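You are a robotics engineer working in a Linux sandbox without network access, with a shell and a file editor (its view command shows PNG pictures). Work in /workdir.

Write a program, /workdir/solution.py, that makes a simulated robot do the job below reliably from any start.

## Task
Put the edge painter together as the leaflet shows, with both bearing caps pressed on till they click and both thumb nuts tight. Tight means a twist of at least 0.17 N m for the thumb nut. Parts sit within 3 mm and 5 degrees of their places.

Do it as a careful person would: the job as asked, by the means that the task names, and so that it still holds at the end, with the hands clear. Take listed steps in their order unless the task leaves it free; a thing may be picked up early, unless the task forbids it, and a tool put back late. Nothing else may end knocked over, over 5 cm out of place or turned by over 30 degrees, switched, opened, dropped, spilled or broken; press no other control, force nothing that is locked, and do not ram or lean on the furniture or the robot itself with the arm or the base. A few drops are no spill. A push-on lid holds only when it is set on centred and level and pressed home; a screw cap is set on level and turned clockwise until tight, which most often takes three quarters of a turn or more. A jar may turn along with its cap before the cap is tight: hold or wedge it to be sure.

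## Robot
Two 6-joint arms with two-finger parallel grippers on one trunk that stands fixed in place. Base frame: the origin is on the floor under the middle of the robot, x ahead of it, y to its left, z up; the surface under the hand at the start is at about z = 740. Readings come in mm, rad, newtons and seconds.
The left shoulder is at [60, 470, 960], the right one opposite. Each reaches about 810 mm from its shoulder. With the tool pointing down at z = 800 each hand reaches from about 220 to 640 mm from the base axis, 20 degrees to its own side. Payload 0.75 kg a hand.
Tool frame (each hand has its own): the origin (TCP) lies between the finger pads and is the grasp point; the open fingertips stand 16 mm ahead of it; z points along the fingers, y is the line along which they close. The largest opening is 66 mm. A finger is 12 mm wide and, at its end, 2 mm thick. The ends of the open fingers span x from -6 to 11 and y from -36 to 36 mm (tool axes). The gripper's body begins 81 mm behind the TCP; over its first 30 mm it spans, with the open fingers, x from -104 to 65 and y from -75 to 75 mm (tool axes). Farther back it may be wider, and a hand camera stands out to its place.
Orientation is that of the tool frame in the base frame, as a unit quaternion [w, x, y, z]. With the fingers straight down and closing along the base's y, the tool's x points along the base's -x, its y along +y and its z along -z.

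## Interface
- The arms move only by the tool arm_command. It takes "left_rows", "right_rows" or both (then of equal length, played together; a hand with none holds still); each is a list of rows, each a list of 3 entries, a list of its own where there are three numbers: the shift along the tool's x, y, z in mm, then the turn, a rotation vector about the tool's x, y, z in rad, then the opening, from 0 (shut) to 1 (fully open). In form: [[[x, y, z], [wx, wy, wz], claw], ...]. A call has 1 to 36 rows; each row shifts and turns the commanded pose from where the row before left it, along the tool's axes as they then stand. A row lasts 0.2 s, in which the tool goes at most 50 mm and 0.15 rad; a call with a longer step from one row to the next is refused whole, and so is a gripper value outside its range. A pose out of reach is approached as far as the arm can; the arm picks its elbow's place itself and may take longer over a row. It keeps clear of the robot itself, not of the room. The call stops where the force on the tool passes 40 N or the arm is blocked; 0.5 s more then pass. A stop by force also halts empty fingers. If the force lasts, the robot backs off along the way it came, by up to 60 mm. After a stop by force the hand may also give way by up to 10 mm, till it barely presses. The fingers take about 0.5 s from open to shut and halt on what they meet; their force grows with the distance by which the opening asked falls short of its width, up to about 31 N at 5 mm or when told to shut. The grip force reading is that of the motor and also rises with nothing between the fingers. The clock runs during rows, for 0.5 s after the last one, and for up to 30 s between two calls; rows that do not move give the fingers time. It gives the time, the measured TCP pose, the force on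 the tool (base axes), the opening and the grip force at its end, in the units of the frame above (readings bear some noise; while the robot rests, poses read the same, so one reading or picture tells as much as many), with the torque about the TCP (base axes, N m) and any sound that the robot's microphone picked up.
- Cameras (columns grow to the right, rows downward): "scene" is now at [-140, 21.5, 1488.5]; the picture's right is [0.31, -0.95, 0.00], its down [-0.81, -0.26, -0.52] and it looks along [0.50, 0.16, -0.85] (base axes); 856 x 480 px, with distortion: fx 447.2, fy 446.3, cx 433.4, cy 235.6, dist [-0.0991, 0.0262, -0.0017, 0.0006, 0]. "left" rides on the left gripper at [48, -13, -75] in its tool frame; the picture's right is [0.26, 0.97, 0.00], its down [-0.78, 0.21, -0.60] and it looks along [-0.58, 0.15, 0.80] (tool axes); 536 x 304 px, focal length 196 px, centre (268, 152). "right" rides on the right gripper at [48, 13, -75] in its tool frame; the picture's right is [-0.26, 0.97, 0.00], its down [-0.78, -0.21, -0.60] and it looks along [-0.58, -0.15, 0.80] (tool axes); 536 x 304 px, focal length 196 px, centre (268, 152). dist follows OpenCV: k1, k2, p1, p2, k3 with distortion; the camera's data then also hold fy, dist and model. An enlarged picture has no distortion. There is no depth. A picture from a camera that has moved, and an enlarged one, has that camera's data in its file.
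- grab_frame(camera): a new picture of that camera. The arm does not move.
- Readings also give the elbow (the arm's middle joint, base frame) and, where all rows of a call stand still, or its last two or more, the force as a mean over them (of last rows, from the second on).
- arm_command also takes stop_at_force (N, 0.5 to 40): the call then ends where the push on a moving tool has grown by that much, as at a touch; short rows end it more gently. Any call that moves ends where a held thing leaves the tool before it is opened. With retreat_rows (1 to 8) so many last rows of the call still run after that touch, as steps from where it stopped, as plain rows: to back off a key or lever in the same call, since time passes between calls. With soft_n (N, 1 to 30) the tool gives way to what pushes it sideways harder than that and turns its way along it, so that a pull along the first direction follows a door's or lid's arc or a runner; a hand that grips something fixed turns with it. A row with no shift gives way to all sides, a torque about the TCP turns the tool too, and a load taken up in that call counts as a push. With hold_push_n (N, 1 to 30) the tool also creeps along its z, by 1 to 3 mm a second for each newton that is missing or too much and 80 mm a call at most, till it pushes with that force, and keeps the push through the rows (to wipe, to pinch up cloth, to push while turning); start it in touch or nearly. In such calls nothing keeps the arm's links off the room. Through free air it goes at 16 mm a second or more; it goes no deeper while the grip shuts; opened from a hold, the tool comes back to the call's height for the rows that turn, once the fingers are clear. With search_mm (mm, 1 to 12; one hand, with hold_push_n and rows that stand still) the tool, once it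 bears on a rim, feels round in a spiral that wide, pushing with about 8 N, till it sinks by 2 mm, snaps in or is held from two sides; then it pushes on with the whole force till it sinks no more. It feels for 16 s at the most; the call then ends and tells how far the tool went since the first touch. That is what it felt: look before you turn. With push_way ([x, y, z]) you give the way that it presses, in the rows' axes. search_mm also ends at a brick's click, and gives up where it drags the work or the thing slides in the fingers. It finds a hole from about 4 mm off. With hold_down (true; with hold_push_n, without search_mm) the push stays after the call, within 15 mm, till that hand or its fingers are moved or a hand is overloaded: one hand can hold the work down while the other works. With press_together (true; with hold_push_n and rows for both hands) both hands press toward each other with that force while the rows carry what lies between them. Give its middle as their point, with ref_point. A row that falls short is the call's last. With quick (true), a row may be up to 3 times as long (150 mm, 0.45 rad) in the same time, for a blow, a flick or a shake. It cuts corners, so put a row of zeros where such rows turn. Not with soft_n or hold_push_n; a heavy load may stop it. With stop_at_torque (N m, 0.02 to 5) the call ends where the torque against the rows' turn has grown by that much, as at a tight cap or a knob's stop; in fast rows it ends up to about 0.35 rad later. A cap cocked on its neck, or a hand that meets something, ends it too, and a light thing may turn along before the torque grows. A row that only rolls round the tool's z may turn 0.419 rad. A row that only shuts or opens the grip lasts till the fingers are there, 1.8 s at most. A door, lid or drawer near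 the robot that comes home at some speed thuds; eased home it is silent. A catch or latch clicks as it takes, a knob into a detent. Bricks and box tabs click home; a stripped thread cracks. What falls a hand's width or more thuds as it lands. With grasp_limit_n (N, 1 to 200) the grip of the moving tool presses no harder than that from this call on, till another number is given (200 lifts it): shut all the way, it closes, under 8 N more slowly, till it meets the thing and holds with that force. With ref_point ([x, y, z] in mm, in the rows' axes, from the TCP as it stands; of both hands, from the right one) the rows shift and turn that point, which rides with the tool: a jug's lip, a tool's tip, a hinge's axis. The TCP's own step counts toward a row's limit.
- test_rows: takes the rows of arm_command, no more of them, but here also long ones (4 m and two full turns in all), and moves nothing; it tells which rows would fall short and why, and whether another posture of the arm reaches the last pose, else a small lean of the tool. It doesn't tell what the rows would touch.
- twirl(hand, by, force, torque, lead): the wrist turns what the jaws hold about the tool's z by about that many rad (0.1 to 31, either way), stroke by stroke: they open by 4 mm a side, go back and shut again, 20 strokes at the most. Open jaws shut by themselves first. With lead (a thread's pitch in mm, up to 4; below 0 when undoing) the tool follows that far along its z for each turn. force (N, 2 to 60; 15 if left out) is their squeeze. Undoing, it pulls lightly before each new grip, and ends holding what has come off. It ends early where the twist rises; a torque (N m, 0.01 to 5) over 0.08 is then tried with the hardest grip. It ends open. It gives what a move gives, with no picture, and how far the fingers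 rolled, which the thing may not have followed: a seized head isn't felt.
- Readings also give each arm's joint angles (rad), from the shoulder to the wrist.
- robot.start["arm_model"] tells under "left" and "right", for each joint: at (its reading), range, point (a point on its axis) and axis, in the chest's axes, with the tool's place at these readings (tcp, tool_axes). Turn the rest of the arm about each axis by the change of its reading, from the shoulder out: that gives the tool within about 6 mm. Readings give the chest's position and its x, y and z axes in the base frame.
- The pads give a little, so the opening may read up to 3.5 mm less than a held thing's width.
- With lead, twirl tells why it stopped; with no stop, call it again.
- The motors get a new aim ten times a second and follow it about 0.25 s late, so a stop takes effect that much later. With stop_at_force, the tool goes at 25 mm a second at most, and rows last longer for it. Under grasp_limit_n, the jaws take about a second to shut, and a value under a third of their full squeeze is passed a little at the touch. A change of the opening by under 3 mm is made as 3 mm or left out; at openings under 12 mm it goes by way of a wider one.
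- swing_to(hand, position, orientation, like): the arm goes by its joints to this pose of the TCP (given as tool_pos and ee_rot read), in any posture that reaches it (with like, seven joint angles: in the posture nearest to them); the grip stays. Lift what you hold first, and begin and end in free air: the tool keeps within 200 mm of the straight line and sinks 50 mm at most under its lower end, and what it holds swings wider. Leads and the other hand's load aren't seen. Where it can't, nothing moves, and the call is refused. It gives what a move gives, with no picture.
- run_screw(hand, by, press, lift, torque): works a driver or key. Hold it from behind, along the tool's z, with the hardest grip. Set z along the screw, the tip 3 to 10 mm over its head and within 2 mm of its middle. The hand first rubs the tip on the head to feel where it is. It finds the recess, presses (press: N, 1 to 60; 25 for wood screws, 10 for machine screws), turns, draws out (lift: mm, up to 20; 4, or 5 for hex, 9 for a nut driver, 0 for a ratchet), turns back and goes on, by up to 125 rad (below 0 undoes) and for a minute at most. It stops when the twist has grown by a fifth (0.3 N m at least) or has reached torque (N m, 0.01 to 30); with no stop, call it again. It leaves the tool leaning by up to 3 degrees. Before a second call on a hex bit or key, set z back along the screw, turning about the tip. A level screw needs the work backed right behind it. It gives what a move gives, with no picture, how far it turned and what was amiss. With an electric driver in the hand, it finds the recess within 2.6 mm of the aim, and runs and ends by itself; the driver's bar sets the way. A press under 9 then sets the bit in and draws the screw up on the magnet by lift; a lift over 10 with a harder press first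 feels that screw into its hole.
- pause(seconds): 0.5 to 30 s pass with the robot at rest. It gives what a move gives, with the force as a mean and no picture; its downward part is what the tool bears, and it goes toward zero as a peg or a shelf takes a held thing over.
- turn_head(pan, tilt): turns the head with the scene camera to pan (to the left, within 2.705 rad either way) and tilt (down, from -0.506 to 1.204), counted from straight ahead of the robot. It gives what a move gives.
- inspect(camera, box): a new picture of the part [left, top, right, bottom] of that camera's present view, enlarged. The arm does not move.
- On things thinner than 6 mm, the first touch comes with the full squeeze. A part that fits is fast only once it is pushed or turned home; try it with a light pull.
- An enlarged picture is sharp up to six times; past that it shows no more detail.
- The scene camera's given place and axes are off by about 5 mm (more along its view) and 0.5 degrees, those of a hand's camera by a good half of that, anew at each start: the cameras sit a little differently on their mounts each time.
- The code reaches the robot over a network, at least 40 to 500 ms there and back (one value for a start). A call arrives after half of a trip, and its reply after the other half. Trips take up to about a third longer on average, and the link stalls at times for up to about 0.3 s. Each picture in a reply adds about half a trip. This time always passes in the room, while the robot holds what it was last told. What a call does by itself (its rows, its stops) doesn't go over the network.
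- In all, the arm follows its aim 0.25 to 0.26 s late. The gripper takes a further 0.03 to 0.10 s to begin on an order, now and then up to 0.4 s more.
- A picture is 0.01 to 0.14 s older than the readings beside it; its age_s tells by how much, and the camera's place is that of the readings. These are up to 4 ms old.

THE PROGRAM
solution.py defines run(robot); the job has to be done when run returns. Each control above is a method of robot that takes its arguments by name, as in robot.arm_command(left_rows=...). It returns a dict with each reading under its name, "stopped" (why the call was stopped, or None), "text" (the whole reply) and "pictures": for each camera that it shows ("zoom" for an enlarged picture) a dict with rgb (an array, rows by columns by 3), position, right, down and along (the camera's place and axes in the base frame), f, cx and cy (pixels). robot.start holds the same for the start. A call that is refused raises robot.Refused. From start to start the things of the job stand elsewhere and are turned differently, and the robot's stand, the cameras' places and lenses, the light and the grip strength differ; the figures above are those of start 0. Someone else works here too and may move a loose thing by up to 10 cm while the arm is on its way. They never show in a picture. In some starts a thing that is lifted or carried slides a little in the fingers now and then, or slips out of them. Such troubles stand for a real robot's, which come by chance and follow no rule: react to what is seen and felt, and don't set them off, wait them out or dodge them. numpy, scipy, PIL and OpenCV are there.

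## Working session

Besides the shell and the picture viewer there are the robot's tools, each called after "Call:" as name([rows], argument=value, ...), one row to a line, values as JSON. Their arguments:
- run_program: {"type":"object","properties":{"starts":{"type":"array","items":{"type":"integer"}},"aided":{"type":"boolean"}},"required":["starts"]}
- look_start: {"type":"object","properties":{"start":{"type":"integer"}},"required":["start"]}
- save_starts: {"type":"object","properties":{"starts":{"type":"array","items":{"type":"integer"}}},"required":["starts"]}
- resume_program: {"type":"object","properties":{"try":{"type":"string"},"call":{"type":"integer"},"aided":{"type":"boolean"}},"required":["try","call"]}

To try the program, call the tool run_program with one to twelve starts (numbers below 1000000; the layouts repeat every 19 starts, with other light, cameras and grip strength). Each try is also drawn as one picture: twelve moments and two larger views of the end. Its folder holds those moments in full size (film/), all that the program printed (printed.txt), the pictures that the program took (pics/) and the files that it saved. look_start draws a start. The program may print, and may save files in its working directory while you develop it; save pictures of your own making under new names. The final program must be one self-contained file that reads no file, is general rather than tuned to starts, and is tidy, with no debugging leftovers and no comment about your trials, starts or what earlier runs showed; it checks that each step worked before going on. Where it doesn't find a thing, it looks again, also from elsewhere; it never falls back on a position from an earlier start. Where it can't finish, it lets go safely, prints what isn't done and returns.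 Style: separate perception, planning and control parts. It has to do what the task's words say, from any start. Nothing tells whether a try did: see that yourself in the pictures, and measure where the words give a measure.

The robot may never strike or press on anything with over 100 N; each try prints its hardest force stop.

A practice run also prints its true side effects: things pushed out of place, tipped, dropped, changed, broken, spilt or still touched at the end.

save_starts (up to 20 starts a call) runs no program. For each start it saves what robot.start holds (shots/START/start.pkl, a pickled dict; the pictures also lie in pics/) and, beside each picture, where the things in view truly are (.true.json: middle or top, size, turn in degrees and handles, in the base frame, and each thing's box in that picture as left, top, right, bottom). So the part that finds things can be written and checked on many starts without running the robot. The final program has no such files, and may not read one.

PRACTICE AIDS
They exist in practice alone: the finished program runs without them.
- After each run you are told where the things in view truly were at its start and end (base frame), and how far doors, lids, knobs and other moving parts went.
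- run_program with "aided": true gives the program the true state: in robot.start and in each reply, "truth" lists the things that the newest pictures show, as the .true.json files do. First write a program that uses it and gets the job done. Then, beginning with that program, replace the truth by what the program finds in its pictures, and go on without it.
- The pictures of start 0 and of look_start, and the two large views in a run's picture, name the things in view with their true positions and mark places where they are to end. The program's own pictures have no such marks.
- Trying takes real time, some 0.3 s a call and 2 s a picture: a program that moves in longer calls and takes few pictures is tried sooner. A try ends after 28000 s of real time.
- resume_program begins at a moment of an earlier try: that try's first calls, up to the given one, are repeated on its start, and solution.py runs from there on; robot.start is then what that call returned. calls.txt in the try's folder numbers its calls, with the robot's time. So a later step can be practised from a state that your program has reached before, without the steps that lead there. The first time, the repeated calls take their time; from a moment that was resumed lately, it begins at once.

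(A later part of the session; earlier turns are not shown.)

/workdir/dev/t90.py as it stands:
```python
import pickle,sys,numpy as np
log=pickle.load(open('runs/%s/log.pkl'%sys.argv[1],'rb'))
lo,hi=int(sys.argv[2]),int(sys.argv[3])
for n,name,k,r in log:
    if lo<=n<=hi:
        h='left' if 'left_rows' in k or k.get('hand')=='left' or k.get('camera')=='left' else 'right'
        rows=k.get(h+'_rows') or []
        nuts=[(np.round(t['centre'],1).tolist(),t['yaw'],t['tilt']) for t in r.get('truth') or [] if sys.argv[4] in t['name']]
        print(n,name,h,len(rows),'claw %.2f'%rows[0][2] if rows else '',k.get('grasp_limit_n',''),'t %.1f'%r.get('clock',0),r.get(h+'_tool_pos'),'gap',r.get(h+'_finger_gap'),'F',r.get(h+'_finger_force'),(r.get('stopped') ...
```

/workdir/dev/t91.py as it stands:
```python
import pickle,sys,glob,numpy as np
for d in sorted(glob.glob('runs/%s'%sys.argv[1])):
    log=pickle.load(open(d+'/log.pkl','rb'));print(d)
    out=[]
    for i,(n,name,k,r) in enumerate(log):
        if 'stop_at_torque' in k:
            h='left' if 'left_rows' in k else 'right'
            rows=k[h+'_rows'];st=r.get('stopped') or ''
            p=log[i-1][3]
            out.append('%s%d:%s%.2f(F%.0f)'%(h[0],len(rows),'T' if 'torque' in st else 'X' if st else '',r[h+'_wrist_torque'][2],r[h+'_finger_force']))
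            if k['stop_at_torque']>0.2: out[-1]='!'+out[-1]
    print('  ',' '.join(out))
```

Call:
run_program(starts=[77777,157,183,186,187,188,189,190,191,192], aided=true)

```text
start 77777: the program ran to its end; ended at 1304 s after 952 calls; force stops 0; side effects: none; picture: runs/063_start77777/film.png
truly, at the start (base frame, mm): edge painter frame middle [515.0, 9.0, 772.0], turned 16.0 degrees; paint trough middle [443.0, 175.0, 751.0], turned -28.0 degrees; paint roller middle [289.0, 130.0, 764.0], turned -98.0 degrees; paint wiper middle [312.0, -109.0, 751.0], turned 130.0 degrees; guide deck middle [477.0, -131.0, 748.0], turned -15.0 degrees; bearing cap middle [331.0, 55.0, 745.0], turned -32.0 degrees; bearing cap middle [282.0, -189.0, 745.0], turned -32.0 degrees; thumb nut middle [504.0, -243.0, 747.0], turned 131.0 degrees; thumb nut middle [373.0, -34.0, 747.0], turned -72.0 degrees; roller cradle middle [289.0, 130.0, 754.0], turned -98.0 degrees; case lid middle [440.0, -400.0, 767.0], turned 0.0 degrees; knurled handle nut middle [370.0, 360.0, 748.0], turned -90.0 degrees; knurled handle nut middle [315.0, 360.0, 748.0], turned -90.0 degrees; oval turn lock middle [445.0, 345.0, 749.0], turned -90.0 degrees; name card frame middle [530.0, 350.0, 744.0], turned -90.0 degrees; rivet cap middle [370.0, 421.0, 745.0], turned -90.0 degrees
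truly, at the end (base frame, mm): edge painter frame middle [452.0, 103.0, 772.0], turned 25.0 degrees; paint trough middle [451.0, 103.0, 763.0], turned 25.0 degrees; paint roller middle [451.0, 103.0, 779.0], turned -156.0 degrees; paint wiper middle [475.0, 114.0, 775.0], turned -155.0 degrees; guide deck middle [451.0, 103.0, 798.0], turned 25.0 degrees; bearing cap middle [442.0, 124.0, 792.0], turned 25.0 degrees; bearing cap middle [461.0, 82.0, 792.0], turned -155.0 degrees; thumb nut middle [407.0, 51.0, 800.0], turned 87.0 degrees; thumb nut middle [496.0, 154.0, 800.0], turned -131.0 degrees; rivet cap middle [315.0, 473.0, 745.0], turned -90.0 degrees; rivet cap middle [370.0, 473.0, 745.0], turned -90.0 degrees; rivet cap middle [315.0, 421.0, 745.0], turned -90.0 degrees; rivet cap middle [315.0, 525.0, 745.0], turned -90.0 degrees; rivet cap middle [370.0, 421.0, 745.0], turned -90.0 degrees; rivet cap middle [370.0, 525.0, 745.0], turned -90.0 degrees; case lid middle [440.0, -400.0, 767.0], turned 0.0 degrees
Trouble: the trough is not where it was
The edge painter is put together.
calls 952 clock 1304 real 972

start 157: the program ran to its end; ended at 1197 s after 871 calls; force stops 0; side effects: none; picture: runs/063_start157/film.png
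truly, at the start (base frame, mm): edge painter frame middle [420.0, 11.0, 772.0], turned -170.0 degrees; paint trough middle [315.0, 189.0, 751.0], turned -17.0 degrees; paint roller middle [445.0, 188.0, 764.0], turned -104.0 degrees; paint wiper middle [540.0, 154.0, 751.0], turned 135.0 degrees; guide deck middle [394.0, -147.0, 748.0], turned -152.0 degrees; bearing cap middle [247.0, 142.0, 745.0], turned -113.0 degrees; bearing cap middle [548.0, -71.0, 745.0], turned -169.0 degrees; thumb nut middle [374.0, 95.0, 747.0], turned -84.0 degrees; thumb nut middle [259.0, 58.0, 747.0], turned 8.0 degrees; roller cradle middle [444.0, 187.0, 754.0], turned -104.0 degrees; oval turn lock middle [395.0, 345.0, 749.0], turned -90.0 degrees; knurled handle nut middle [320.0, 360.0, 748.0], turned -90.0 degrees; knurled handle nut middle [265.0, 360.0, 748.0], turned -90.0 degrees; name card frame middle [480.0, 350.0, 744.0], turned -90.0 degrees; edge painter leaflet middle [677.0, 85.0, 873.0], turned -90.0 degrees; rivet cap middle [320.0, 421.0, 745.0], turned -90.0 degrees
truly, at the end (base frame, mm): edge painter frame middle [343.0, -9.0, 772.0], turned -157.0 degrees; paint trough middle [344.0, -8.0, 763.0], turned -157.0 degrees; paint roller middle [343.0, -8.0, 779.0], turned 23.0 degrees; paint wiper middle [368.0, 2.0, 775.0], turned 23.0 degrees; guide deck middle [343.0, -9.0, 798.0], turned 23.0 degrees; bearing cap middle [334.0, 13.0, 792.0], turned 23.0 degrees; bearing cap middle [352.0, -31.0, 793.0], turned -157.0 degrees; thumb nut middle [297.0, -59.0, 800.0], turned -120.0 degrees; thumb nut middle [390.0, 41.0, 800.0], turned 52.0 degrees; case lid middle [390.0, -400.0, 767.0], turned 0.0 degrees; rivet cap middle [320.0, 473.0, 745.0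], turned -90.0 degrees; rivet cap middle [320.0, 525.0, 745.0], turned -90.0 degrees; rivet cap middle [320.0, 421.0, 745.0], turned -90.0 degrees; strap keeper middle [385.0, 505.0, 744.0], turned -90.0 degrees; rivet cap middle [265.0, 473.0, 745.0], turned -90.0 degrees; strap keeper middle [385.0, 425.0, 744.0], turned -90.0 degrees
Trouble: the bearing cap slipped out of the fingers
Trouble: the fingers have slid off the thumb nut
The edge painter is put together.
calls 871 clock 1197 real 912

start 183: the program ran to its end; ended at 1041 s after 783 calls; force stops 0; side effects: none; picture: runs/063_start183/film.png
truly, at the start (base frame, mm): edge painter frame middle [399.0, 100.0, 772.0], turned -96.0 degrees; paint trough middle [512.0, 227.0, 751.0], turned 41.0 degrees; paint roller middle [282.0, 171.0, 764.0], turned -95.0 degrees; paint wiper middle [535.0, 336.0, 751.0], turned 10.0 degrees; guide deck middle [450.0, -185.0, 748.0], turned 158.0 degrees; bearing cap middle [485.0, 7.0, 745.0], turned 76.0 degrees; bearing cap middle [379.0, -13.0, 745.0], turned 14.0 degrees; thumb nut middle [295.0, -127.0, 747.0], turned 117.0 degrees; thumb nut middle [523.0, 73.0, 747.0], turned -128.0 degrees; roller cradle middle [282.0, 170.0, 754.0], turned -95.0 degrees; oval turn lock middle [395.0, 395.0, 749.0], turned -90.0 degrees; knurled handle nut middle [320.0, 410.0, 748.0], turned -90.0 degrees; knurled handle nut middle [265.0, 410.0, 748.0], turned -90.0 degrees; edge painter leaflet middle [684.0, 125.0, 873.0], turned -89.0 degrees; name card frame middle [480.0, 400.0, 744.0], turned -90.0 degrees; case lid middle [390.0, -350.0, 767.0], turned 0.0 degrees
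truly, at the end (base frame, mm): edge painter frame middle [389.0, 99.0, 772.0], turned -105.0 degrees; paint trough middle [389.0, 99.0, 763.0], turned -105.0 degrees; paint roller middle [389.0, 99.0, 779.0], turned -105.0 degrees; guide deck middle [388.0, 99.0, 798.0], turned -105.0 degrees; bearing cap middle [367.0, 105.0, 792.0], turned 75.0 degrees; bearing cap middle [412.0, 93.0, 792.0], turned -105.0 degrees; thumb nut middle [378.0, 166.0, 800.0], turned -169.0 degrees; thumb nut middle [400.0, 32.0, 800.0], turned -122.0 degrees; rivet cap middle [320.0, 471.0, 745.0], turned -90.0 degrees; strap keeper middle [385.0, 475.0, 744.0], turned -90.0 degrees; knurled handle nut middle [320.0, 410.0, 748.0], turned -90.0 degrees; rivet cap middle [320.0, 523.0, 745.0], turned -90.0 degrees; rivet cap middle [265.0, 471.0, 745.0], turned -90.0 degrees; long divider middle [336.0, -590.0, 762.0], turned -90.0 degrees; case lid middle [390.0, -350.0, 767.0], turned 0.0 degrees; knurled handle nut middle [265.0, 410.0, 748.0], turned -90.0 degrees
Trouble: the wiper is not where it was
Trouble: the bearing cap slipped out of the fingers
The edge painter is put together.
calls 783 clock 1041 real 847

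start 186: the program ran to its end; ended at 1518 s after 869 calls; force stops 0; side effects: none; picture: runs/063_start186/film.png
truly, at the start (base frame, mm): edge painter frame middle [469.0, 10.0, 772.0], turned 102.0 degrees; paint trough middle [613.0, 170.0, 751.0], turned -100.0 degrees; paint roller middle [404.0, 163.0, 764.0], turned -102.0 degrees; paint wiper middle [328.0, 80.0, 751.0], turned 110.0 degrees; guide deck middle [479.0, -154.0, 748.0], turned 6.0 degrees; bearing cap middle [610.0, 34.0, 745.0], turned 68.0 degrees; bearing cap middle [481.0, 230.0, 745.0], turned -42.0 degrees; thumb nut middle [366.0, -127.0, 747.0], turned -1.0 degrees; thumb nut middle [490.0, -251.0, 747.0], turned 25.0 degrees; case lid middle [490.0, -400.0, 767.0], turned 0.0 degrees; roller cradle middle [404.0, 162.0, 754.0], turned -102.0 degrees; knurled handle nut middle [365.0, 360.0, 748.0], turned -90.0 degrees; knurled handle nut middle [420.0, 360.0, 748.0], turned -90.0 degrees
truly, at the end (base frame, mm): edge painter frame middle [389.0, 27.0, 772.0], turned 90.0 degrees; paint trough middle [389.0, 27.0, 763.0], turned -90.0 degrees; paint roller middle [390.0, 27.0, 779.0], turned -91.0 degrees; guide deck middle [390.0, 26.0, 798.0], turned 90.0 degrees; bearing cap middle [366.0, 27.0, 792.0], turned 90.0 degrees; thumb nut middle [417.0, -35.0, 800.0], turned 114.0 degrees; thumb nut middle [362.0, 89.0, 800.0], turned 110.0 degrees; rivet cap middle [365.0, 473.0, 745.0], turned -90.0 degrees; rivet cap middle [365.0, 525.0, 745.0], turned -90.0 degrees; rivet cap middle [365.0, 421.0, 745.0], turned -90.0 degrees; rivet cap middle [420.0, 473.0, 745.0], turned -90.0 degrees; rivet cap middle [420.0, 525.0, 745.0], turned -90.0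 degrees; rivet cap middle [420.0, 421.0, 745.0], turned -90.0 degrees; knurled handle nut middle [365.0, 360.0, 748.0], turned -90.0 degrees; case lid middle [490.0, -400.0, 767.0], turned 0.0 degrees; short divider middle [340.0, -640.0, 762.0], turned -90.0 degrees
Trouble: the wiper is not where it was
The edge painter is put together.
calls 869 clock 1518 real 991

start 187: the program ran to its end; ended at 6567 s after 5184 calls; force stops 0; side effects: none; picture: runs/063_start187/film.png
truly, at the start (base frame, mm): edge painter frame middle [423.0, 136.0, 772.0], turned -87.0 degrees; paint trough middle [316.0, 179.0, 751.0], turned -20.0 degrees; paint roller middle [282.0, 273.0, 764.0], turned -65.0 degrees; paint wiper middle [474.0, 360.0, 751.0], turned 124.0 degrees; guide deck middle [518.0, -78.0, 748.0], turned -85.0 degrees; bearing cap middle [343.0, -10.0, 745.0], turned 152.0 degrees; bearing cap middle [400.0, -172.0, 745.0], turned -21.0 degrees; thumb nut middle [526.0, 88.0, 747.0], turned -46.0 degrees; thumb nut middle [372.0, -81.0, 747.0], turned -78.0 degrees; roller cradle middle [282.0, 273.0, 754.0], turned -65.0 degrees; case lid middle [390.0, -300.0, 767.0], turned 0.0 degrees; oval turn lock middle [395.0, 445.0, 749.0], turned -90.0 degrees; knurled handle nut middle [320.0, 460.0, 748.0], turned -90.0 degrees; knurled handle nut middle [265.0, 460.0, 748.0], turned -90.0 degrees; edge painter leaflet middle [714.0, 128.0, 873.0], turned -100.0 degrees; name card frame middle [480.0, 450.0, 744.0], turned -90.0 degrees
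truly, at the end (base frame, mm): edge painter frame middle [426.0, 163.0, 772.0], turned -91.0 degrees; paint trough middle [426.0, 163.0, 763.0], turned -91.0 degrees; paint roller middle [426.0, 163.0, 779.0], turned -91.0 degrees; paint wiper middle [427.0, 189.0, 775.0], turned 89.0 degrees; guide deck middle [426.0, 163.0, 798.0], turned -91.0 degrees; bearing cap middle [402.0, 163.0, 793.0], turned 89.0 degrees; thumb nut middle [399.0, 225.0, 800.0], turned -160.0 degrees; thumb nut middle [372.0, -81.0, 747.0], turned -78.0 degrees; long divider middle [336.0, -540.0, 762.0], turned -90.0 degrees; short divider middle [304.0, -540.0, 762.0], turned -90.0 degrees; knurled handle nut middle [320.0, 460.0, 748.0], turned -90.0 degrees; short divider middle [272.0, -540.0, 762.0], turned -90.0 degrees; rivet cap middle [320.0, 521.0, 745.0], turned -90.0 degrees; knurled handle nut middle [265.0, 460.0, 748.0], turned -90.0 degrees; oval turn lock middle [395.0, 445.0, 749.0], turned -90.0 degrees; strap keeper middle [385.0, 525.0, 744.0], turned -90.0 degrees
Trouble: the bearing cap slipped out of the fingers
Trouble: the thumb nut slipped out of the fingers
Trouble: the thumb nut does not sit in its place
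Trouble: the thumb nut does not sit in its place
Trouble: the thumb nut does not sit in its place
Trouble: the thumb nut does not sit in its place
Trouble: the thumb nut does not sit in its place
Trouble: the thumb nut does not sit in its place
Trouble: the thumb nut does not get tight
Trouble: the thumb nut does not get tight
Trouble: the thumb nut does not get tight
Trouble: the thumb nut does not get tight
Trouble: the thumb nut does not get tight
Trouble: the thumb nut does not get tight
Trouble: the thumb nut does not get tight
Trouble: the thumb nut does not get tight
Trouble: the thumb nut does not get tight
Trouble: the fingers do not get round the thumb nut
Trouble: the thumb nut does not get tight
Trouble: the thumb nut does not get tight
Trouble: the thumb nut does not get tight
Giving up: too much went wrong with the thumb nut
Not done: thumb nut, thumb nut
calls 5184 clock 6567 real 3051

start 188: the program ran to its end; ended at 1263 s after 800 calls; force stops 0; side effects: none; picture: runs/063_start188/film.png
truly, at the start (base frame, mm): edge painter frame middle [503.0, 55.0, 772.0], turned -79.0 degrees; paint trough middle [515.0, 365.0, 751.0], turned 2.0 degrees; paint roller middle [559.0, 236.0, 764.0], turned -123.0 degrees; paint wiper middle [450.0, 178.0, 751.0], turned 149.0 degrees; guide deck middle [573.0, -121.0, 748.0], turned 3.0 degrees; bearing cap middle [333.0, 245.0, 745.0], turned 66.0 degrees; bearing cap middle [344.0, -97.0, 745.0], turned -39.0 degrees; thumb nut middle [400.0, 160.0, 747.0], turned 32.0 degrees; thumb nut middle [464.0, -98.0, 747.0], turned 44.0 degrees; case lid middle [490.0, -300.0, 767.0], turned 0.0 degrees; roller cradle middle [559.0, 236.0, 754.0], turned -123.0 degrees; knurled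 handle nut middle [365.0, 460.0, 748.0], turned -90.0 degrees; knurled handle nut middle [420.0, 460.0, 748.0], turned -90.0 degrees; oval turn lock middle [495.0, 445.0, 749.0], turned -90.0 degrees; rivet cap middle [365.0, 521.0, 745.0], turned -90.0 degrees; rivet cap middle [420.0, 521.0, 745.0], turned -90.0 degrees
truly, at the end (base frame, mm): edge painter frame middle [380.0, 46.0, 772.0], turned -92.0 degrees; paint trough middle [380.0, 46.0, 763.0], turned 88.0 degrees; paint roller middle [380.0, 46.0, 779.0], turned -92.0 degrees; paint wiper middle [382.0, 72.0, 775.0], turned 88.0 degrees; guide deck middle [380.0, 46.0, 798.0], turned 88.0 degrees; bearing cap middle [357.0, 47.0, 792.0], turned 89.0 degrees; thumb nut middle [354.0, 109.0, 800.0], turned 55.0 degrees; thumb nut middle [406.0, -17.0, 800.0], turned 115.0 degrees; short divider middle [340.0, -540.0, 762.0], turned -90.0 degrees; short divider middle [372.0, -540.0, 762.0], turned -90.0 degrees; knurled handle nut middle [365.0, 460.0, 748.0], turned -90.0 degrees; short divider middle [404.0, -540.0, 762.0], turned -90.0 degrees; rivet cap middle [365.0, 521.0, 745.0], turned -90.0 degrees; knurled handle nut middle [420.0, 460.0, 748.0], turned -90.0 degrees; long divider middle [436.0, -540.0, 762.0], turned -90.0 degrees; divider holder middle [388.0, -540.0, 749.0], turned -90.0 degrees
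The edge painter is put together.
calls 800 clock 1262 real 893

start 189: the program ran to its end; ended at 1234 s after 881 calls; force stops 0; side effects: none; picture: runs/063_start189/film.png
truly, at the start (base frame, mm): edge painter frame middle [480.0, 20.0, 772.0], turned -90.0 degrees; paint trough middle [565.0, 60.0, 751.0], turned 104.0 degrees; paint roller middle [371.0, 94.0, 764.0], turned -112.0 degrees; paint wiper middle [278.0, -224.0, 751.0], turned -5.0 degrees; guide deck middle [522.0, -214.0, 748.0], turned 80.0 degrees; bearing cap middle [332.0, 24.0, 745.0], turned -176.0 degrees; bearing cap middle [454.0, 195.0, 745.0], turned -85.0 degrees; thumb nut middle [521.0, 191.0, 747.0], turned -135.0 degrees; thumb nut middle [332.0, -133.0, 747.0], turned 69.0 degrees; roller cradle middle [371.0, 94.0, 754.0], turned -112.0 degrees; case lid middle [440.0, -400.0, 767.0], turned 0.0 degrees; knurled handle nut middle [315.0, 360.0, 748.0], turned -90.0 degrees; knurled handle nut middle [370.0, 360.0, 748.0], turned -90.0 degrees; oval turn lock middle [445.0, 345.0, 749.0], turned -90.0 degrees; name card frame middle [530.0, 350.0, 744.0], turned -90.0 degrees; rivet cap middle [315.0, 421.0, 745.0], turned -90.0 degrees
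truly, at the end (base frame, mm): edge painter frame middle [454.0, 172.0, 772.0], turned -84.0 degrees; paint trough middle [454.0, 173.0, 763.0], turned 96.0 degrees; paint roller middle [454.0, 172.0, 779.0], turned -84.0 degrees; paint wiper middle [451.0, 199.0, 775.0], turned 96.0 degrees; guide deck middle [454.0, 172.0, 798.0], turned 97.0 degrees; bearing cap middle [478.0, 175.0, 793.0], turned 95.0 degrees; bearing cap middle [431.0, 170.0, 792.0], turned 96.0 degrees; thumb nut middle [489.0, 114.0, 800.0], turned -114.0 degrees; thumb nut middle [420.0, 231.0, 800.0], turned 102.0 degrees; rivet cap middle [315.0, 473.0, 745.0], turned -90.0 degrees; rivet cap middle [370.0, 473.0, 745.0], turned -90.0 degrees; rivet cap middle [315.0, 525.0, 745.0], turned -90.0 degrees; rivet cap middle [315.0, 421.0, 745.0], turned -90.0 degrees; rivet cap middle [370.0, 525.0, 745.0], turned -90.0 degrees; rivet cap middle [370.0, 421.0, 745.0], turned -90.0 degrees; case lid middle [440.0, -400.0, 767.0], turned 0.0 degrees
The edge painter is put together.
calls 881 clock 1234 real 932

start 190: the program ran to its end; ended at 1444 s after 818 calls; force stops 0; side effects: none; picture: runs/063_start190/film.png
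truly, at the start (base frame, mm): edge painter frame middle [414.0, 89.0, 772.0], turned -171.0 degrees; paint trough middle [440.0, 307.0, 751.0], turned 124.0 degrees; paint roller middle [354.0, 273.0, 764.0], turned -74.0 degrees; paint wiper middle [287.0, 116.0, 751.0], turned 105.0 degrees; guide deck middle [456.0, -90.0, 748.0], turned -3.0 degrees; bearing cap middle [444.0, -233.0, 745.0], turned 29.0 degrees; bearing cap middle [235.0, 118.0, 745.0], turned -75.0 degrees; thumb nut middle [507.0, -6.0, 747.0], turned -14.0 degrees; thumb nut middle [347.0, -186.0, 747.0], turned -154.0 degrees; roller cradle middle [354.0, 272.0, 754.0], turned -74.0 degrees; oval turn lock middle [395.0, 395.0, 749.0], turned -90.0 degrees; knurled handle nut middle [320.0, 410.0, 748.0], turned -90.0 degrees; name card frame middle [480.0, 400.0, 744.0], turned -90.0 degrees; knurled handle nut middle [265.0, 410.0, 748.0], turned -90.0 degrees; strap keeper middle [385.0, 475.0, 744.0], turned -90.0 degrees; rivet cap middle [320.0, 471.0, 745.0], turned -90.0 degrees
truly, at the end (base frame, mm): edge painter frame middle [412.0, 88.0, 772.0], turned -171.0 degrees; paint trough middle [413.0, 89.0, 763.0], turned -171.0 degrees; paint roller middle [413.0, 88.0, 779.0], turned -172.0 degrees; paint wiper middle [387.0, 85.0, 775.0], turned 9.0 degrees; guide deck middle [412.0, 88.0, 798.0], turned 9.0 degrees; bearing cap middle [409.0, 112.0, 792.0], turned 9.0 degrees; bearing cap middle [416.0, 65.0, 793.0], turned 9.0 degrees; thumb nut middle [355.0, 52.0, 800.0], turned -7.0 degrees; thumb nut middle [470.0, 125.0, 800.0], turned -144.0 degrees; rivet cap middle [320.0, 471.0, 745.0], turned -90.0 degrees; rivet cap middle [320.0, 523.0, 745.0], turned -90.0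 degrees; knurled handle nut middle [320.0, 410.0, 748.0], turned -90.0 degrees; rivet cap middle [265.0, 471.0, 745.0], turned -90.0 degrees; strap keeper middle [385.0, 475.0, 744.0], turned -90.0 degrees; rivet cap middle [265.0, 523.0, 745.0], turned -90.0 degrees; knurled handle nut middle [265.0, 410.0, 748.0], turned -90.0 degrees
The edge painter is put together.
calls 818 clock 1444 real 967

start 191: the program ran to its end; ended at 1201 s after 804 calls; force stops 0; side effects: none; picture: runs/063_start191/film.png
truly, at the start (base frame, mm): edge painter frame middle [400.0, 95.0, 772.0], turned 173.0 degrees; paint trough middle [498.0, 245.0, 751.0], turned 34.0 degrees; paint roller middle [402.0, 231.0, 764.0], turned -66.0 degrees; paint wiper middle [227.0, 136.0, 751.0], turned -139.0 degrees; guide deck middle [427.0, -96.0, 748.0], turned 54.0 degrees; bearing cap middle [495.0, 179.0, 745.0], turned -14.0 degrees; bearing cap middle [413.0, 336.0, 745.0], turned -74.0 degrees; thumb nut middle [296.0, 241.0, 747.0], turned -138.0 degrees; thumb nut middle [246.0, -114.0, 747.0], turned 77.0 degrees; roller cradle middle [402.0, 231.0, 754.0], turned -66.0 degrees; oval turn lock middle [395.0, 445.0, 749.0], turned -90.0 degrees; knurled handle nut middle [320.0, 460.0, 748.0], turned -90.0 degrees; name card frame middle [480.0, 450.0, 744.0], turned -90.0 degrees; knurled handle nut middle [265.0, 460.0, 748.0], turned -90.0 degrees; strap keeper middle [385.0, 525.0, 744.0], turned -90.0 degrees; rivet cap middle [320.0, 521.0, 745.0], turned -90.0 degrees
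truly, at the end (base frame, mm): edge painter frame middle [400.0, 90.0, 772.0], turned 172.0 degrees; paint trough middle [401.0, 90.0, 763.0], turned 172.0 degrees; paint roller middle [400.0, 90.0, 779.0], turned -7.0 degrees; paint wiper middle [375.0, 93.0, 775.0], turned -7.0 degrees; guide deck middle [401.0, 89.0, 798.0], turned -8.0 degrees; bearing cap middle [403.0, 113.0, 792.0], turned 172.0 degrees; bearing cap middle [397.0, 67.0, 793.0], turned 172.0 degrees; thumb nut middle [335.0, 70.0, 800.0], turned -41.0 degrees; thumb nut middle [465.0, 110.0, 800.0], turned -160.0 degrees; long divider middle [336.0, -540.0, 762.0], turned -90.0 degrees; short divider middle [304.0, -540.0, 762.0], turned -90.0 degrees; knurled handle nut middle [320.0, 460.0, 748.0], turned -90.0 degrees; short divider middle [272.0, -540.0, 762.0], turned -90.0 degrees; rivet cap middle [320.0, 521.0, 745.0], turned -90.0 degrees; knurled handle nut middle [265.0, 460.0, 748.0], turned -90.0 degrees; short divider middle [240.0, -540.0, 762.0], turned -90.0 degrees
The edge painter is put together.
calls 804 clock 1200 real 897

start 192: the program ran to its end; ended at 1213 s after 889 calls; force stops 1, the hardest at 40 N; side effects: none; picture: runs/063_start192/film.png
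truly, at the start (base frame, mm): edge painter frame middle [452.0, 70.0, 772.0], turned -166.0 degrees; paint trough middle [615.0, 11.0, 751.0], turned 76.0 degrees; paint roller middle [481.0, 184.0, 764.0], turned -108.0 degrees; paint wiper middle [388.0, -25.0, 751.0], turned 41.0 degrees; guide deck middle [539.0, -220.0, 748.0], turned 74.0 degrees; bearing cap middle [648.0, 116.0, 745.0], turned -170.0 degrees; bearing cap middle [495.0, -51.0, 745.0], turned 68.0 degrees; thumb nut middle [428.0, -109.0, 747.0], turned -104.0 degrees; thumb nut middle [445.0, -182.0, 747.0], turned -18.0 degrees; roller cradle middle [481.0, 183.0, 754.0], turned -108.0 degrees; knurled handle nut middle [365.0, 360.0, 748.0], turned -90.0 degrees; knurled handle nut middle [420.0, 360.0, 748.0], turned -90.0 degrees; oval turn lock middle [495.0, 345.0, 749.0], turned -90.0 degrees; rivet cap middle [365.0, 421.0, 745.0], turned -90.0 degrees; rivet cap middle [420.0, 421.0, 745.0], turned -90.0 degrees; name card frame middle [580.0, 350.0, 744.0], turned -90.0 degrees
truly, at the end (base frame, mm): edge painter frame middle [404.0, 86.0, 772.0], turned -174.0 degrees; paint trough middle [404.0, 87.0, 763.0], turned -174.0 degrees; paint roller middle [404.0, 87.0, 779.0], turned -174.0 degrees; guide deck middle [404.0, 86.0, 798.0], turned 6.0 degrees; bearing cap middle [407.0, 63.0, 792.0], turned 6.0 degrees; bearing cap middle [402.0, 110.0, 792.0], turned -175.0 degrees; thumb nut middle [463.0, 120.0, 800.0], turned -160.0 degrees; thumb nut middle [345.0, 53.0, 800.0], turned -70.0 degrees; rivet cap middle [365.0, 473.0, 745.0], turned -90.0 degrees; rivet cap middle [365.0, 525.0, 745.0], turned -90.0 degrees; rivet cap middle [365.0, 421.0, 745.0], turned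 -90.0 degrees; rivet cap middle [420.0, 473.0, 745.0], turned -90.0 degrees; rivet cap middle [420.0, 525.0, 745.0], turned -90.0 degrees; rivet cap middle [420.0, 421.0, 745.0], turned -90.0 degrees; knurled handle nut middle [365.0, 360.0, 748.0], turned -90.0 degrees; case lid middle [490.0, -400.0, 767.0], turned 0.0 degrees
Trouble: the trough slipped out of the fingers
Trouble: the left arm was stopped on its way
The edge painter is put together.
calls 889 clock 1213 real 929
```

```bash
cd /workdir; python3 chk.py 063; grep -vE "measured|guess|look |lined|shut" runs/063_start187/notes.txt | awk '/STATE thumb/{f=1} f' | cut -c1-170 | head -130
```

```text
063_start157 parts 8 worst mm 1.4 turn 0 tilt 0 | heard {'snap': 2} | firmed ['F', 'F', 'T', 'T'] | troubles 2
063_start183 parts 8 worst mm 1.0 turn 0 tilt 0 | heard {'snap': 2} | firmed ['F', 'F', 'F', 'F'] | troubles 2
063_start186 parts 8 worst mm 1.4 turn 1 tilt 0 | heard {'snap': 2} | firmed ['F', 'F', 'T'] | troubles 1
063_start187 parts 7 worst mm 1.2 turn 0 tilt 180 | heard {'thud': 1, 'snap': 2} | firmed [] | troubles 21
063_start188 parts 8 worst mm 1.2 turn 1 tilt 0 | heard {'snap': 2} | firmed ['T', 'T'] | troubles 0
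063_start189 parts 8 worst mm 1.3 turn 1 tilt 0 | heard {'snap': 2} | firmed ['T', 'T'] | troubles 0
063_start190 parts 8 worst mm 1.6 turn 1 tilt 0 | heard {'snap': 2} | firmed ['T', 'T'] | troubles 0
063_start191 parts 8 worst mm 1.4 turn 1 tilt 0 | heard {'snap': 2} | firmed ['T', 'F', 'T'] | troubles 0
063_start192 parts 8 worst mm 1.4 turn 1 tilt 0 | heard {'thud': 1, 'snap': 2} | firmed ['T', 'T'] | troubles 2
063_start77777 parts 8 worst mm 1.0 turn 1 tilt 0 | heard {'snap': 2} | firmed ['T', 'T'] | troubles 1
529 STATE thumb nut
533 MOVE thumb nut left w22 lean 7>7 skew 0 [524.  80.] -> [390. 189.] seat
542 settled [-0.9 1.7 -1.9 | 0.1 0.3 0.5]
545 hold thumb nut [0.4 0.2 0.1 | 0.4 -1.3 0.2] 0.80 246
547 STATE insert
549 TROUBLE the thumb nut slipped out of the fingers
552 STATE thumb nut
556 survey misses thumb nut 0.24 180
556    at seat thumb nut [1.1 -0.1 0.8 | 0.6 0.2 0.0] 0.39 0.00 False
556    at seat thumb nut [0.3 1.2 0.4 | 0.1 0.2 0.0] 0.38 0.00 False
556 found thumb nut [413.46 156.01 803.8 ] [-0.  1.  0.]
559 rest thumb nut 0.75 [0. 1. 0.]
559 MOVE thumb nut left w22 lean 37>52 skew 0 [413. 157.] -> [378. 263.] 
569 settled [1.2 -0.4 -0.9 | -0.1 -0.3 -0.1]
572 hold thumb nut [-0.1 0.5 0.0 | -0.4 0.4 0.3] 0.77 252
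577 hold thumb nut [-0.1 -0.0 0.1 | 0.2 -0.1 -0.3] 0.83 256
582 release [0.7 0.5 -0.9 | -0.0 0.2 -0.5]
587 put down [1.3 -0.2 -0.0 | 0.1 -0.1 2.3]
587 MOVE thumb nut left w22 lean 0>0 skew 0 [379. 262.] -> [390. 189.] seat
595 settled [-0.2 0.2 0.3 | 0.0 0.5 -0.4]
598 hold thumb nut [-0.6 0.0 0.0 | 0.1 -1.1 -0.0] 0.81 240
599 STATE insert
602 hold thumb nut [0.0 0.1 0.1 | 0.2 -0.3 0.0] 0.82 238
605 hold thumb nut [-0.1 0.0 -0.0 | 0.1 -0.1 -0.0] 0.82 232
611 lowered thumb nut [-0.2 0.1 -0.6 | 0.4 0.3 0.0]
613 rubbed [0.3 0.6 -2.2 | 0.6 0.4 0.0]
615 lowered thumb nut [0.4 0.6 -1.8 | 0.6 0.8 0.1]
620 seated thumb nut [-1.2 -0.7 -3.7 | 1.2 -2.3 -0.9] 0.78 308
623 seated thumb nut [-1.5 -0.5 -4.1 | 0.8 -2.7 -16.6] 0.76 352
626 seated thumb nut [-0.5 0.5 -2.4 | -0.5 -1.9 -0.2] 0.81 256
626 TROUBLE the thumb nut does not sit in its place
629 STATE thumb nut
633 MOVE thumb nut left w22 lean 1>0 skew 0 [389. 189.] -> [390. 190.] seat
644 settled [0.6 -1.6 0.4 | -0.1 -0.5 0.1]
647 hold thumb nut [-0.4 0.2 0.1 | 0.1 -0.4 -0.0] 0.78 232
649 STATE insert
652 hold thumb nut [-0.1 -0.0 0.1 | -0.1 -0.4 -0.0] 0.78 240
655 hold thumb nut [-0.1 -0.0 0.1 | 0.1 -0.1 0.0] 0.79 229
660 lowered thumb nut [-0.5 0.8 -4.7 | 0.5 0.4 0.1]
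662 lowered thumb nut [-0.4 0.8 -3.2 | 0.6 0.6 0.1]
667 seated thumb nut [0.2 -1.2 -4.6 | 1.1 -0.1 -2.6] 0.79 310
670 seated thumb nut [-1.1 -0.4 -3.6 | -0.5 -2.1 -3.0] 0.77 320
673 seated thumb nut [-1.0 0.2 -2.7 | -1.9 -1.3 -2.5] 0.80 338
673 TROUBLE the thumb nut does not sit in its place
676 STATE thumb nut
680    at seat thumb nut [-1.9 -1.1 -1.7 | 0.7 -0.7 -0.0] 0.81 0.84 False
680 found thumb nut False False
683 seated thumb nut [0.2 -0.7 -6.2 | 0.1 -0.3 15.9] 0.74 348
686 seated thumb nut [0.2 0.1 -4.8 | -1.3 -0.4 0.4] 0.76 352
689 seated thumb nut [0.5 -0.6 -5.4 | 0.0 -1.5 1.6] 0.72 316
689 TROUBLE the thumb nut does not sit in its place
692 STATE thumb nut
696    at seat thumb nut [-1.7 -0.8 -1.5 | 0.6 -0.7 -0.0] 0.81 0.84 False
696 found thumb nut False False
699 seated thumb nut [-0.1 -0.6 -6.8 | -1.1 -0.4 6.2] 0.78 350
702 seated thumb nut [-1.1 -0.7 -2.5 | -0.1 -2.1 1.1] 0.79 309
705 seated thumb nut [1.8 -0.4 -3.2 | -0.1 -1.1 24.1] 0.80 354
705 TROUBLE the thumb nut does not sit in its place
708 STATE thumb nut
712    at seat thumb nut [-1.8 -0.9 -1.7 | 0.6 -0.7 -0.0] 0.80 0.84 False
712 found thumb nut False False
715 seated thumb nut [0.9 -1.2 -4.9 | -0.8 0.3 24.3] 0.80 358
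718 seated thumb nut [0.4 -0.3 -5.0 | 1.9 -0.7 -1.7] 0.79 324
721 seated thumb nut [0.9 0.2 -2.8 | -0.6 0.6 -2.4] 0.80 312
721 TROUBLE the thumb nut does not sit in its place
724 STATE thumb nut
728    at seat thumb nut [-1.9 -0.9 -1.7 | 0.6 -0.7 -0.0] 0.80 0.84 False
728 found thumb nut False False
731 seated thumb nut [0.6 -0.6 -4.7 | 0.8 -0.6 1.3] 0.75 314
734 seated thumb nut [-3.8 1.0 -3.1 | 0.1 -0.3 -17.3] 0.81 286
737 seated thumb nut [1.3 -0.6 -3.9 | 0.1 -1.6 15.3] 0.78 354
737 TROUBLE the thumb nut does not sit in its place
740 STATE thumb nut
744    at seat thumb nut [-1.8 -0.8 -1.6 | 0.5 -0.6 -0.0] 0.80 0.84 False
744 found thumb nut False False
747 seated thumb nut [-1.1 -0.7 -3.9 | -0.4 -2.4 -2.1] 0.74 320
750 seated thumb nut [-0.3 0.7 -2.0 | -1.2 -0.0 -1.2] 0.81 314
750 STATE screw
758 seated thumb nut [-0.6 -0.9 -5.1 | 1.6 -1.5 5.9] 0.78 304
764 at nut [-0.1 0.3 0.9 | 0.0 0.1 -0.3] 1.19 [1.4 -0.2 31.4 | 0.2 0.2 0.3]
765   yaw ([423.0, 135.0], -87.0, [167.0])
766 stroke False 4.34 0.12 -1.69 20.90
771 seated thumb nut [-1.1 -1.1 0.4 | 1.0 -2.8 -1.6] 0.76 316
777 settled [0.4 0.0 -0.5 | -0.0 0.1 -0.1]
778 at nut [0.3 -0.0 -0.5 | -0.0 0.1 -0.0] 0.86 [1.1 -3.5 4.0 | -0.2 -0.1 0.5]
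779   yaw ([423.0, 136.0], -87.0, [274.0])
780 stroke False 2.25 0.12 0.39 20.50
785 seated thumb nut [-0.6 -0.8 -0.4 | -0.7 -0.3 -0.1] 0.74 304
790 at nut [-0.7 0.0 0.5 | 0.3 0.3 -0.0] 0.13 [3.7 -4.5 3.9 | -0.4 -0.1 0.6]
791   yaw ([423.0, 136.0], -87.0, [145.0])
792 stroke False 1.50 0.18 1.15 20.70
797 seated thumb nut [-0.7 -0.6 0.1 | -0.3 0.2 0.3] 0.74 310
801 at nut [0.2 -0.8 0.4 | 0.0 0.0 -0.1] 0.11 [5.5 -2.3 5.2 | -0.1 -0.2 0.6]
802   yaw ([423.0, 136.0], -86.0, [58.0])
803 stroke False 1.50 0.18 1.14 20.50
808 seated thumb nut [-0.2 -0.8 0.0 | -0.2 0.9 0.2] 0.75 318
816 at nut [1.2 0.1 0.8 | -0.2 0.1 -0.0] 0.05 [5.1 -1.4 4.2 | -0.0 -0.3 0.5]
817   yaw ([423.0, 136.0], -86.0, [333.0])
818 stroke False 1.50 0.18 1.14 20.50
823 seated thumb nut [-0.5 -0.9 0.1 | -0.4 -0.5 0.6] 0.76 318
828 at nut [0.4 0.2 -0.0 | 0.3 0.2 -0.4] 0.12 [4.8 -2.3 4.8 | -0.6 0.0 1.4]
829   yaw ([423.0, 136.0], -86.0, [247.0])
830 stroke False 1.50 0.18 1.14 20.50
835 seated thumb nut [-0.2 -0.6 0.1 | -0.2 0.6 0.9] 0.75 336
842 at nut [0.8 -0.1 -1.0 | -0.0 0.2 -0.1] 0.14 [6.0 -1.5 4.5 | -0.0 -0.1 1.2]
843   yaw ([423.0, 136.0], -86.0, [162.0])
844 stroke False 1.50 0.18 1.14 20.70
849 seated thumb nut [-0.0 -0.6 0.1 | -0.3 0.5 -0.1] 0.77 312
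855 at nut [-0.1 1.2 -1.7 | 0.0 0.2 -0.1] 0.06 [6.0 -1.1 3.5 | -0.3 0.1 0.8]
856   yaw ([423.0, 136.0], -86.0, [77.0])
857 stroke False 1.50 0.18 1.14 20.90
862 seated thumb nut [0.3 -0.7 -0.0 | -0.3 0.3 -0.0] 0.76 306
871 at nut [1.2 -0.4 -0.5 | 0.0 0.1 -0.2] 0.00 [6.0 -0.3 3.8 | -0.3 -0.1 1.5]
872   yaw ([423.0, 136.0], -86.0, [352.0])
873 stroke False 1.50 0.18 1.14 20.90
878 seated thumb nut [-0.3 -0.5 0.2 | -0.6 0.4 0.0] 0.74 318
884 at nut [-0.1 -0.3 0.0 | -0.4 -0.2 -0.1] 0.16 [5.0 -2.4 3.6 | -0.4 0.1 0.8]
885   yaw ([422.0, 136.0], -86.0, [268.0])
886 stroke False 1.50 0.18 1.14 20.70
891 seated thumb nut [-0.5 -0.5 0.0 | -0.2 0.7 0.0] 0.75 308
898 at nut [0.5 0.2 -0.2 | 0.1 0.5 -0.1] 0.01 [5.8 -2.7 5.4 | -1.0 -0.4 0.8]
899   yaw ([422.0, 136.0], -86.0, [183.0])
900 stroke False 1.50 0.18 1.14 20.50
905 seated thumb nut [-0.4 -0.6 0.0 | -0.6 0.5 0.0] 0.75 308
911 at nut [-0.2 0.4 -0.7 | -0.1 0.1 -0.1] 0.00 [6.3 -2.0 4.7 | -0.6 0.4 1.3]
912   yaw ([422.0, 136.0], -86.0, [96.0])
913 stroke False 1.50 0.18 1.14 20.50
918 seated thumb nut [-0.5 -0.7 0.0 | -0.1 0.0 0.6] 0.75 318
926 at nut [0.1 -0.6 -0.2 | -0.3 0.7 0.1] 0.00 [6.1 -2.5 4.3 | -0.7 -0.2 1.3]
927   yaw ([422.0, 136.0], -86.0, [5.0])
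```

```bash
cd /workdir; grep -vE "measured|guess|look |shut" runs/063_start192/notes.txt | awk '/MOVE trough/{f=1} f' | cut -c1-190 | head -60; python3 dev/t90.py 063_start192 60 200 trough | grep -v "grab_frame\|inspect" | cut -c1-190 | grep -B6 -A3 "stopped"; sed -n '/def sits/,/^$/p' src/d_parts.py
```

```text
82 MOVE trough left w56 lean 45>45 skew -16 [612.   3.] -> [378. 203.] 
88 sought trough [3.3 -0.6 0.2 | -0.0 -0.0 1.1] 0.56 0.71 532
89 lined up 1 0.45 4.74
91 settled [0.3 0.0 2.2 | -0.3 -0.5 -0.1]
94 hold trough [-2.6 -0.0 3.7 | -0.1 1.1 -2.9] 0.72 516
98 TROUBLE the trough slipped out of the fingers
101 STATE trough
105 survey misses trough 0.21 299
105    at seat trough [-1.2 0.2 -0.8 | -1.0 -1.4 2.6] 0.50 0.00 False
105 found trough [387.3  222.36 740.03] [-0. -0.  1.]
105 MOVE trough left w56 lean 7>7 skew 0 [387. 222.] -> [402.  81.] seat
112 lined up 1 0.90 6.35
114 settled [0.1 -0.7 2.0 | -0.4 -0.3 0.0]
117 hold trough [-0.1 0.3 0.4 | -0.5 -0.2 0.0] 0.84 480
119 STATE insert
122 hold trough [-0.0 0.1 0.1 | -0.1 0.1 -0.1] 0.84 480
125 hold trough [0.0 0.0 0.1 | -0.1 0.0 -0.1] 0.84 482
127 lined up 2 0.63 7.41
129 lowered trough [-1.9 -0.1 -5.5 | 0.3 0.2 0.0]
132 lowered trough [-0.5 -0.1 0.2 | -0.1 0.2 -0.1]
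137 seated trough [-0.2 0.4 0.3 | -0.2 -0.3 -0.0] 0.83 412
137 STATE wiper
141 MOVE wiper left w17 lean 7>7 skew 0 [384. -31.] -> [428.  82.] seat
149 lined up 2 0.40 4.59
151 settled [-0.7 0.7 -0.8 | -0.3 -0.0 0.1]
154 hold wiper [-0.1 0.2 0.2 | -0.1 -0.2 0.3] 0.81 222
156 STATE insert
159 hold wiper [-0.0 -0.0 0.3 | 0.2 0.6 -0.1] 0.82 230
162 hold wiper [0.1 -0.0 0.1 | -0.1 0.3 -0.1] 0.81 216
163 lined up 1 0.17 5.26
165 lowered wiper [-0.5 0.3 -4.3 | 0.5 0.3 -0.4]
169 lowered wiper [-0.9 0.3 -0.5 | 0.1 0.1 -0.2]
174 seated trough [0.0 0.6 0.8 | -0.5 0.4 0.1] 0.81 250
176 seated wiper [-0.5 0.6 -0.5 | 0.1 0.6 0.1] 0.84 262
176 STATE roller
180 MOVE roller left w24 lean 0>0 skew 0 [479. 177.] -> [402.  81.] seat
189 lined up 3 1.00 5.48
191 settled [0.8 -1.8 1.6 | 0.1 -0.3 -0.0]
194 hold roller [-0.5 -0.1 -0.1 | 0.4 0.2 -0.3] 0.82 156
196 STATE insert
199 hold roller [-0.2 -0.0 0.1 | -0.1 0.2 0.2] 0.78 178
202 hold roller [0.1 0.1 0.1 | 0.0 0.1 0.3] 0.79 182
203 lined up 1 0.23 5.02
205 lowered roller [-0.6 0.5 -6.6 | 0.3 -0.1 -0.2]
207 lowered roller [-0.3 0.4 1.0 | 0.3 -0.1 -0.2]
212 seated roller [0.1 0.2 0.1 | 0.4 2.0 0.9] 0.74 260
212 STATE bearing cap
220 rest bearing cap 0.83 [ 0.  1. -0.]
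220 holes [ 8.86  8.62 18.27 18.98] 0.61 0.49
220 MOVE bearing cap right w12 lean 14>14 skew 0 [492. -58.] -> [ 376. -157.] 
226 lined up 0 0.62 6.03
228 settled [-0.1 0.8 -0.1 | 0.0 -0.4 0.1]
231 hold bearing cap [-0.1 -0.0 -0.1 | 0.0 -0.2 0.0] 0.80 98
236 hold bearing cap [0.0 0.0 -0.0 | 0.1 -0.0 0.0] 0.77 110
238 lined up 1 0.73 7.18
240 release [0.7 -0.6 0.1 | 0.2 0.5 -0.2]
245 put down [1.3 -0.4 -0.1 | -0.0 0.0 0.1]
245 MOVE bearing cap left w30 lean 52>37 skew 0 [ 378. -157.] -> [558. 143.] 
253 sought bearing cap [-0.1 -1.2 -0.3 | -0.1 -0.1 0.6] 0.68 0.73 250
254 lined up 1 0.56 5.29
89 arm_command left 2 claw 1.00 200.0 t 174.2 [613.3, 17.1, 769.0] gap 66.0 F 0.0  [([620.0, 9.0, 751.0], 78.0, 0)]
90 arm_command left 1 claw 1.00 200.0 t 175.0 [613.7, 17.4, 769.1] gap 66.0 F 0.1  [([620.0, 9.0, 751.0], 78.0, 0)]
91 arm_command left 3 claw 1.00 200.0 t 176.2 [613.0, 18.2, 766.5] gap 66.0 F 0.0  [([620.0, 9.0, 751.0], 78.0, 0)]
92 arm_command left 2 claw 0.00 200.0 t 177.4 [613.0, 17.9, 766.3] gap 57.6 F 32.6  [([624.0, 9.0, 751.0], 72.0, 0)]
95 arm_command left 1 claw 0.00 200.0 t 178.8 [612.6, 18.0, 766.5] gap 57.6 F 32.5  [([623.0, 9.0, 751.0], 72.0, 0)]
96 arm_command left 4 claw 0.00 200.0 t 180.2 [611.5, 18.1, 797.1] gap 57.6 F 31.9  [([623.0, 10.0, 782.0], 72.0, 0)]
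97 arm_command left 29 claw 0.00 200.0 t 186.5 [393.0, 219.5, 795.2] gap 0.0 F 25.5 stopped in row 28 (left hand): the held thing [([389.0, 229.0, 751.0], -44.0, 0)]
98 swing_to left 0   t 187.3 [393.1, 219.6, 795.1] gap 0.0 F 26.0  [([389.0, 229.0, 751.0], -44.0, 0)]
99 arm_command left 1 claw 0.00 200.0 t 188.1 [393.2, 219.7, 795.1] gap 0.0 F 25.8  [([389.0, 229.0, 751.0], -44.0, 0)]
100 arm_command left 2 claw 0.09 200.0 t 189.3 [393.3, 220.0, 795.0] gap 6.0 F 0.0  [([389.0, 229.0, 751.0], -44.0, 0)]
    def sits(self, place, seat):
        """Whether a measured pose is that of a seat, as nearly as a picture can tell."""
        miss = offset(place, seat)
        turned = norm(miss[3:]) if self.axle is None else angle_between(place[:3, :3] @ self.axle, seat[:3, :3] @ self.axle)
        return norm(miss[:2]) < 3 and turned < 5 * DEG and abs(miss[2]) < min(2.2, 3.2 - turned * self.radius)
```

```bash
cd /workdir; cat /tmp/b0.txt | wc -l; cat /tmp/b0.txt | awk '{m=($3<$4)?$3:$4; if (m>0) print m,$0}' | sort -n | head -8; grep -h BAD /tmp/b0.txt; python3 dev/t91.py '063_start1[58][367]' | cut -c1-700 | grep -v 187; grep -E "stroke|firmed|slid|yaw" runs/063_start157/notes.txt | cut -c1-120 | sed -n 12,44p
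```

```text
57
0.63 062_start77777 cap 0.86 0.63 fake 0.39 | nut 0.86 0.93 fake -1.00 | wiper 0.99 fake -1.00 
0.64 050_start181 cap 0.85 0.64 fake -1.00 | nut -1.00 0.93 fake -1.00 | wiper 0.98 fake -1.00 
0.66 050_start162 cap 0.86 0.66 fake 0.42 | nut 0.86 0.93 fake -1.00 | wiper 0.98 fake -1.00 
0.68 037_start62 cap 0.81 0.68 fake 0.54 | nut 0.93 0.90 fake -1.00 | wiper 0.98 fake -1.00 
0.68 041_start94 cap 0.68 0.86 fake -1.00 | nut 0.93 0.92 fake -1.00 | wiper 0.96 fake -1.00 
0.69 035_start48 cap 0.85 0.69 fake 0.59 | nut 0.86 0.93 fake -1.00 | wiper 0.98 fake -1.00 
0.73 046_start133 cap 0.86 0.73 fake -1.00 | nut 0.94 0.89 fake -1.00 | wiper 0.98 fake -1.00 
0.74 032_start44 cap 0.84 0.74 fake 0.49 | nut 0.93 0.94 fake -1.00 | wiper 0.97 fake 0.69 
032_start40 cap -1.00 -1.00 fake -1.00 | nut -1.00 -1.00 fake -1.00 | wiper 0.48 fake 0.65 BAD ['deck', 'trough', 'wiper', 'thumb nut', 'bearing cap', 'bearing cap']
runs/063_start157
   l36:0.00(F24) l36:0.03(F25) l36:-0.01(F25) l36:0.06(F25) l36:-0.04(F25) l36:0.06(F25) l11:0.03(F25) l11:0.03(F25) l11:0.01(F25) l11:0.04(F25) l11:T-0.09(F25) l11:T-0.07(F25) !l7:0.10(F25) !l7:0.03(F25) r36:0.00(F26) r36:0.05(F25) r36:0.05(F25) r36:0.06(F25) r36:0.04(F25) r36:0.01(F25) r30:0.05(F25) r11:0.01(F25) r11:T-0.08(F25) r11:T-0.08(F25) !r7:X-0.03(F20) r15:T-0.16(F25) r11:T-0.06(F25) r11:T-0.05(F25) !r7:T-0.02(F24)
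runs/063_start183
   l36:0.02(F23) l36:0.05(F23) l36:0.00(F23) l36:0.02(F23) l36:0.04(F23) l36:0.02(F23) l34:0.09(F23) l11:0.12(F23) l11:T-0.09(F23) l11:T-0.06(F23) !l7:0.18(F23) !l7:0.19(F23) l36:0.03(F23) l36:0.04(F23) l36:0.04(F23) l36:-0.02(F23) l36:0.05(F23) l36:0.01(F23) l36:-0.02(F23) l11:T-0.10(F23) l11:T-0.07(F23) !l7:0.23(F23) !l7:0.19(F23)
runs/063_start186
   r36:0.02(F23) r36:0.06(F22) r36:0.04(F23) r36:0.04(F23) r36:0.02(F24) r36:0.04(F23) r31:0.03(F23) r11:0.04(F23) r11:T-0.14(F23) r11:T-0.10(F23) !r7:0.12(F23) !r7:0.12(F23) l36:0.02(F23) l36:0.03(F23) l36:0.03(F23) l36:0.01(F23) l36:0.07(F23) l36:0.04(F23) l36:0.02(F23) l11:0.15(F23) l11:T-0.09(F23) l11:T-0.10(F23) !l7:T-0.09(F23)
   l30:0.03(F33) l16:0.01(F33) l11:-0.06(F33) l11:0.01(F33) l11:0.02(F33) l11:-0.03(F33) l11:-0.04(F33) l11:-0.01(F33) l11:-0.02(F33) l11:0.00(F33) l11:0.01(F32) l11:0.02(F33) l11:-0.01(F33) l11:-0.01(F32) l11:-0.02(F33) l11:-0.03(F34) l11:0.01(F33) l11:-0.04(F32) l11:-0.01(F34) l11:-0.01(F33) l11:-0.04(F33) l11:0.02(F33) l27:-0.01(F33) l11:0.02(F33) l11:-0.01(F33) l11:0.02(F33) l11:0.00(F33) l11:0.04(F33) l11:0.03(F33) l11:0.02(F33) l11:0.00(F34) l11:0.02(F33) l11:0.03(F33) l11:-0.02(F33) l11:0.02(F33) l11:-0.03(F33) l11:0.00(F33) l11:-0.01(F33) l11:0.02(F33) l11:0.02(F33) l11:0.06(F33) l11:0.02(F33) l11:-0.02(F33) l11:-0.02(F33) l15:-0.01(F33) l11:-0.02(F33) l11:0.00(F33) l11:-0.01(F32) l1
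531 stroke False 5.30 0.12 -2.67 20.60
540   yaw ([353.0, 6.0], -167.0, [215.0])
541 stroke False 1.50 0.18 1.14 20.60
549   yaw ([353.0, 6.0], -167.0, [132.0])
550 stroke False 1.50 0.18 1.14 20.60
561   yaw ([353.0, 7.0], -167.0, [45.0])
562 stroke False 1.50 0.18 1.13 20.60
574   yaw ([352.0, 7.0], -167.0, [319.0])
575 stroke False 1.50 0.18 1.15 20.60
588   yaw ([352.0, 8.0], -166.0, [232.0])
590 stroke True 1.50 0.18 1.89 20.60
599   yaw ([351.0, 8.0], -166.0, [210.0])
601 stroke True 1.50 0.18 2.41 20.60
612   yaw ([351.0, 8.0], -165.0, [209.0])
613 firmed False 1.00 0.24 1.66 21.00
621   yaw ([351.0, 8.0], -165.0, [209.0])
622 firmed False 1.00 0.24 1.66 20.60
626   final yaw ([351.0, 9.0], -165.0, [209.0])
676   yaw ([351.0, 9.0], -165.0, [68.0, 209.0])
678 stroke False 5.30 0.18 2.65 20.60
688   yaw ([350.0, 8.0], -164.0, [122.0, 208.0])
690 stroke False 5.30 0.18 2.65 20.60
701   yaw ([349.0, 6.0], -164.0, [180.0, 209.0])
702 stroke False 5.30 0.18 2.65 20.60
713   yaw ([347.0, 5.0], -163.0, [238.0, 208.0])
714 stroke False 5.30 0.18 2.65 20.60
725   yaw ([346.0, 3.0], -163.0, [299.0, 209.0])
726 stroke False 5.30 0.18 2.66 20.60
738   yaw ([344.0, 0.0], -163.0, [358.0, 209.0])
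739 stroke False 5.30 0.12 2.66 20.60
752   yaw ([344.0, -1.0], -162.0, [57.0, 209.0])
753 stroke False 4.42 0.12 1.77 20.60
764   yaw ([341.0, -3.0], -162.0, [167.0, 209.0])
```

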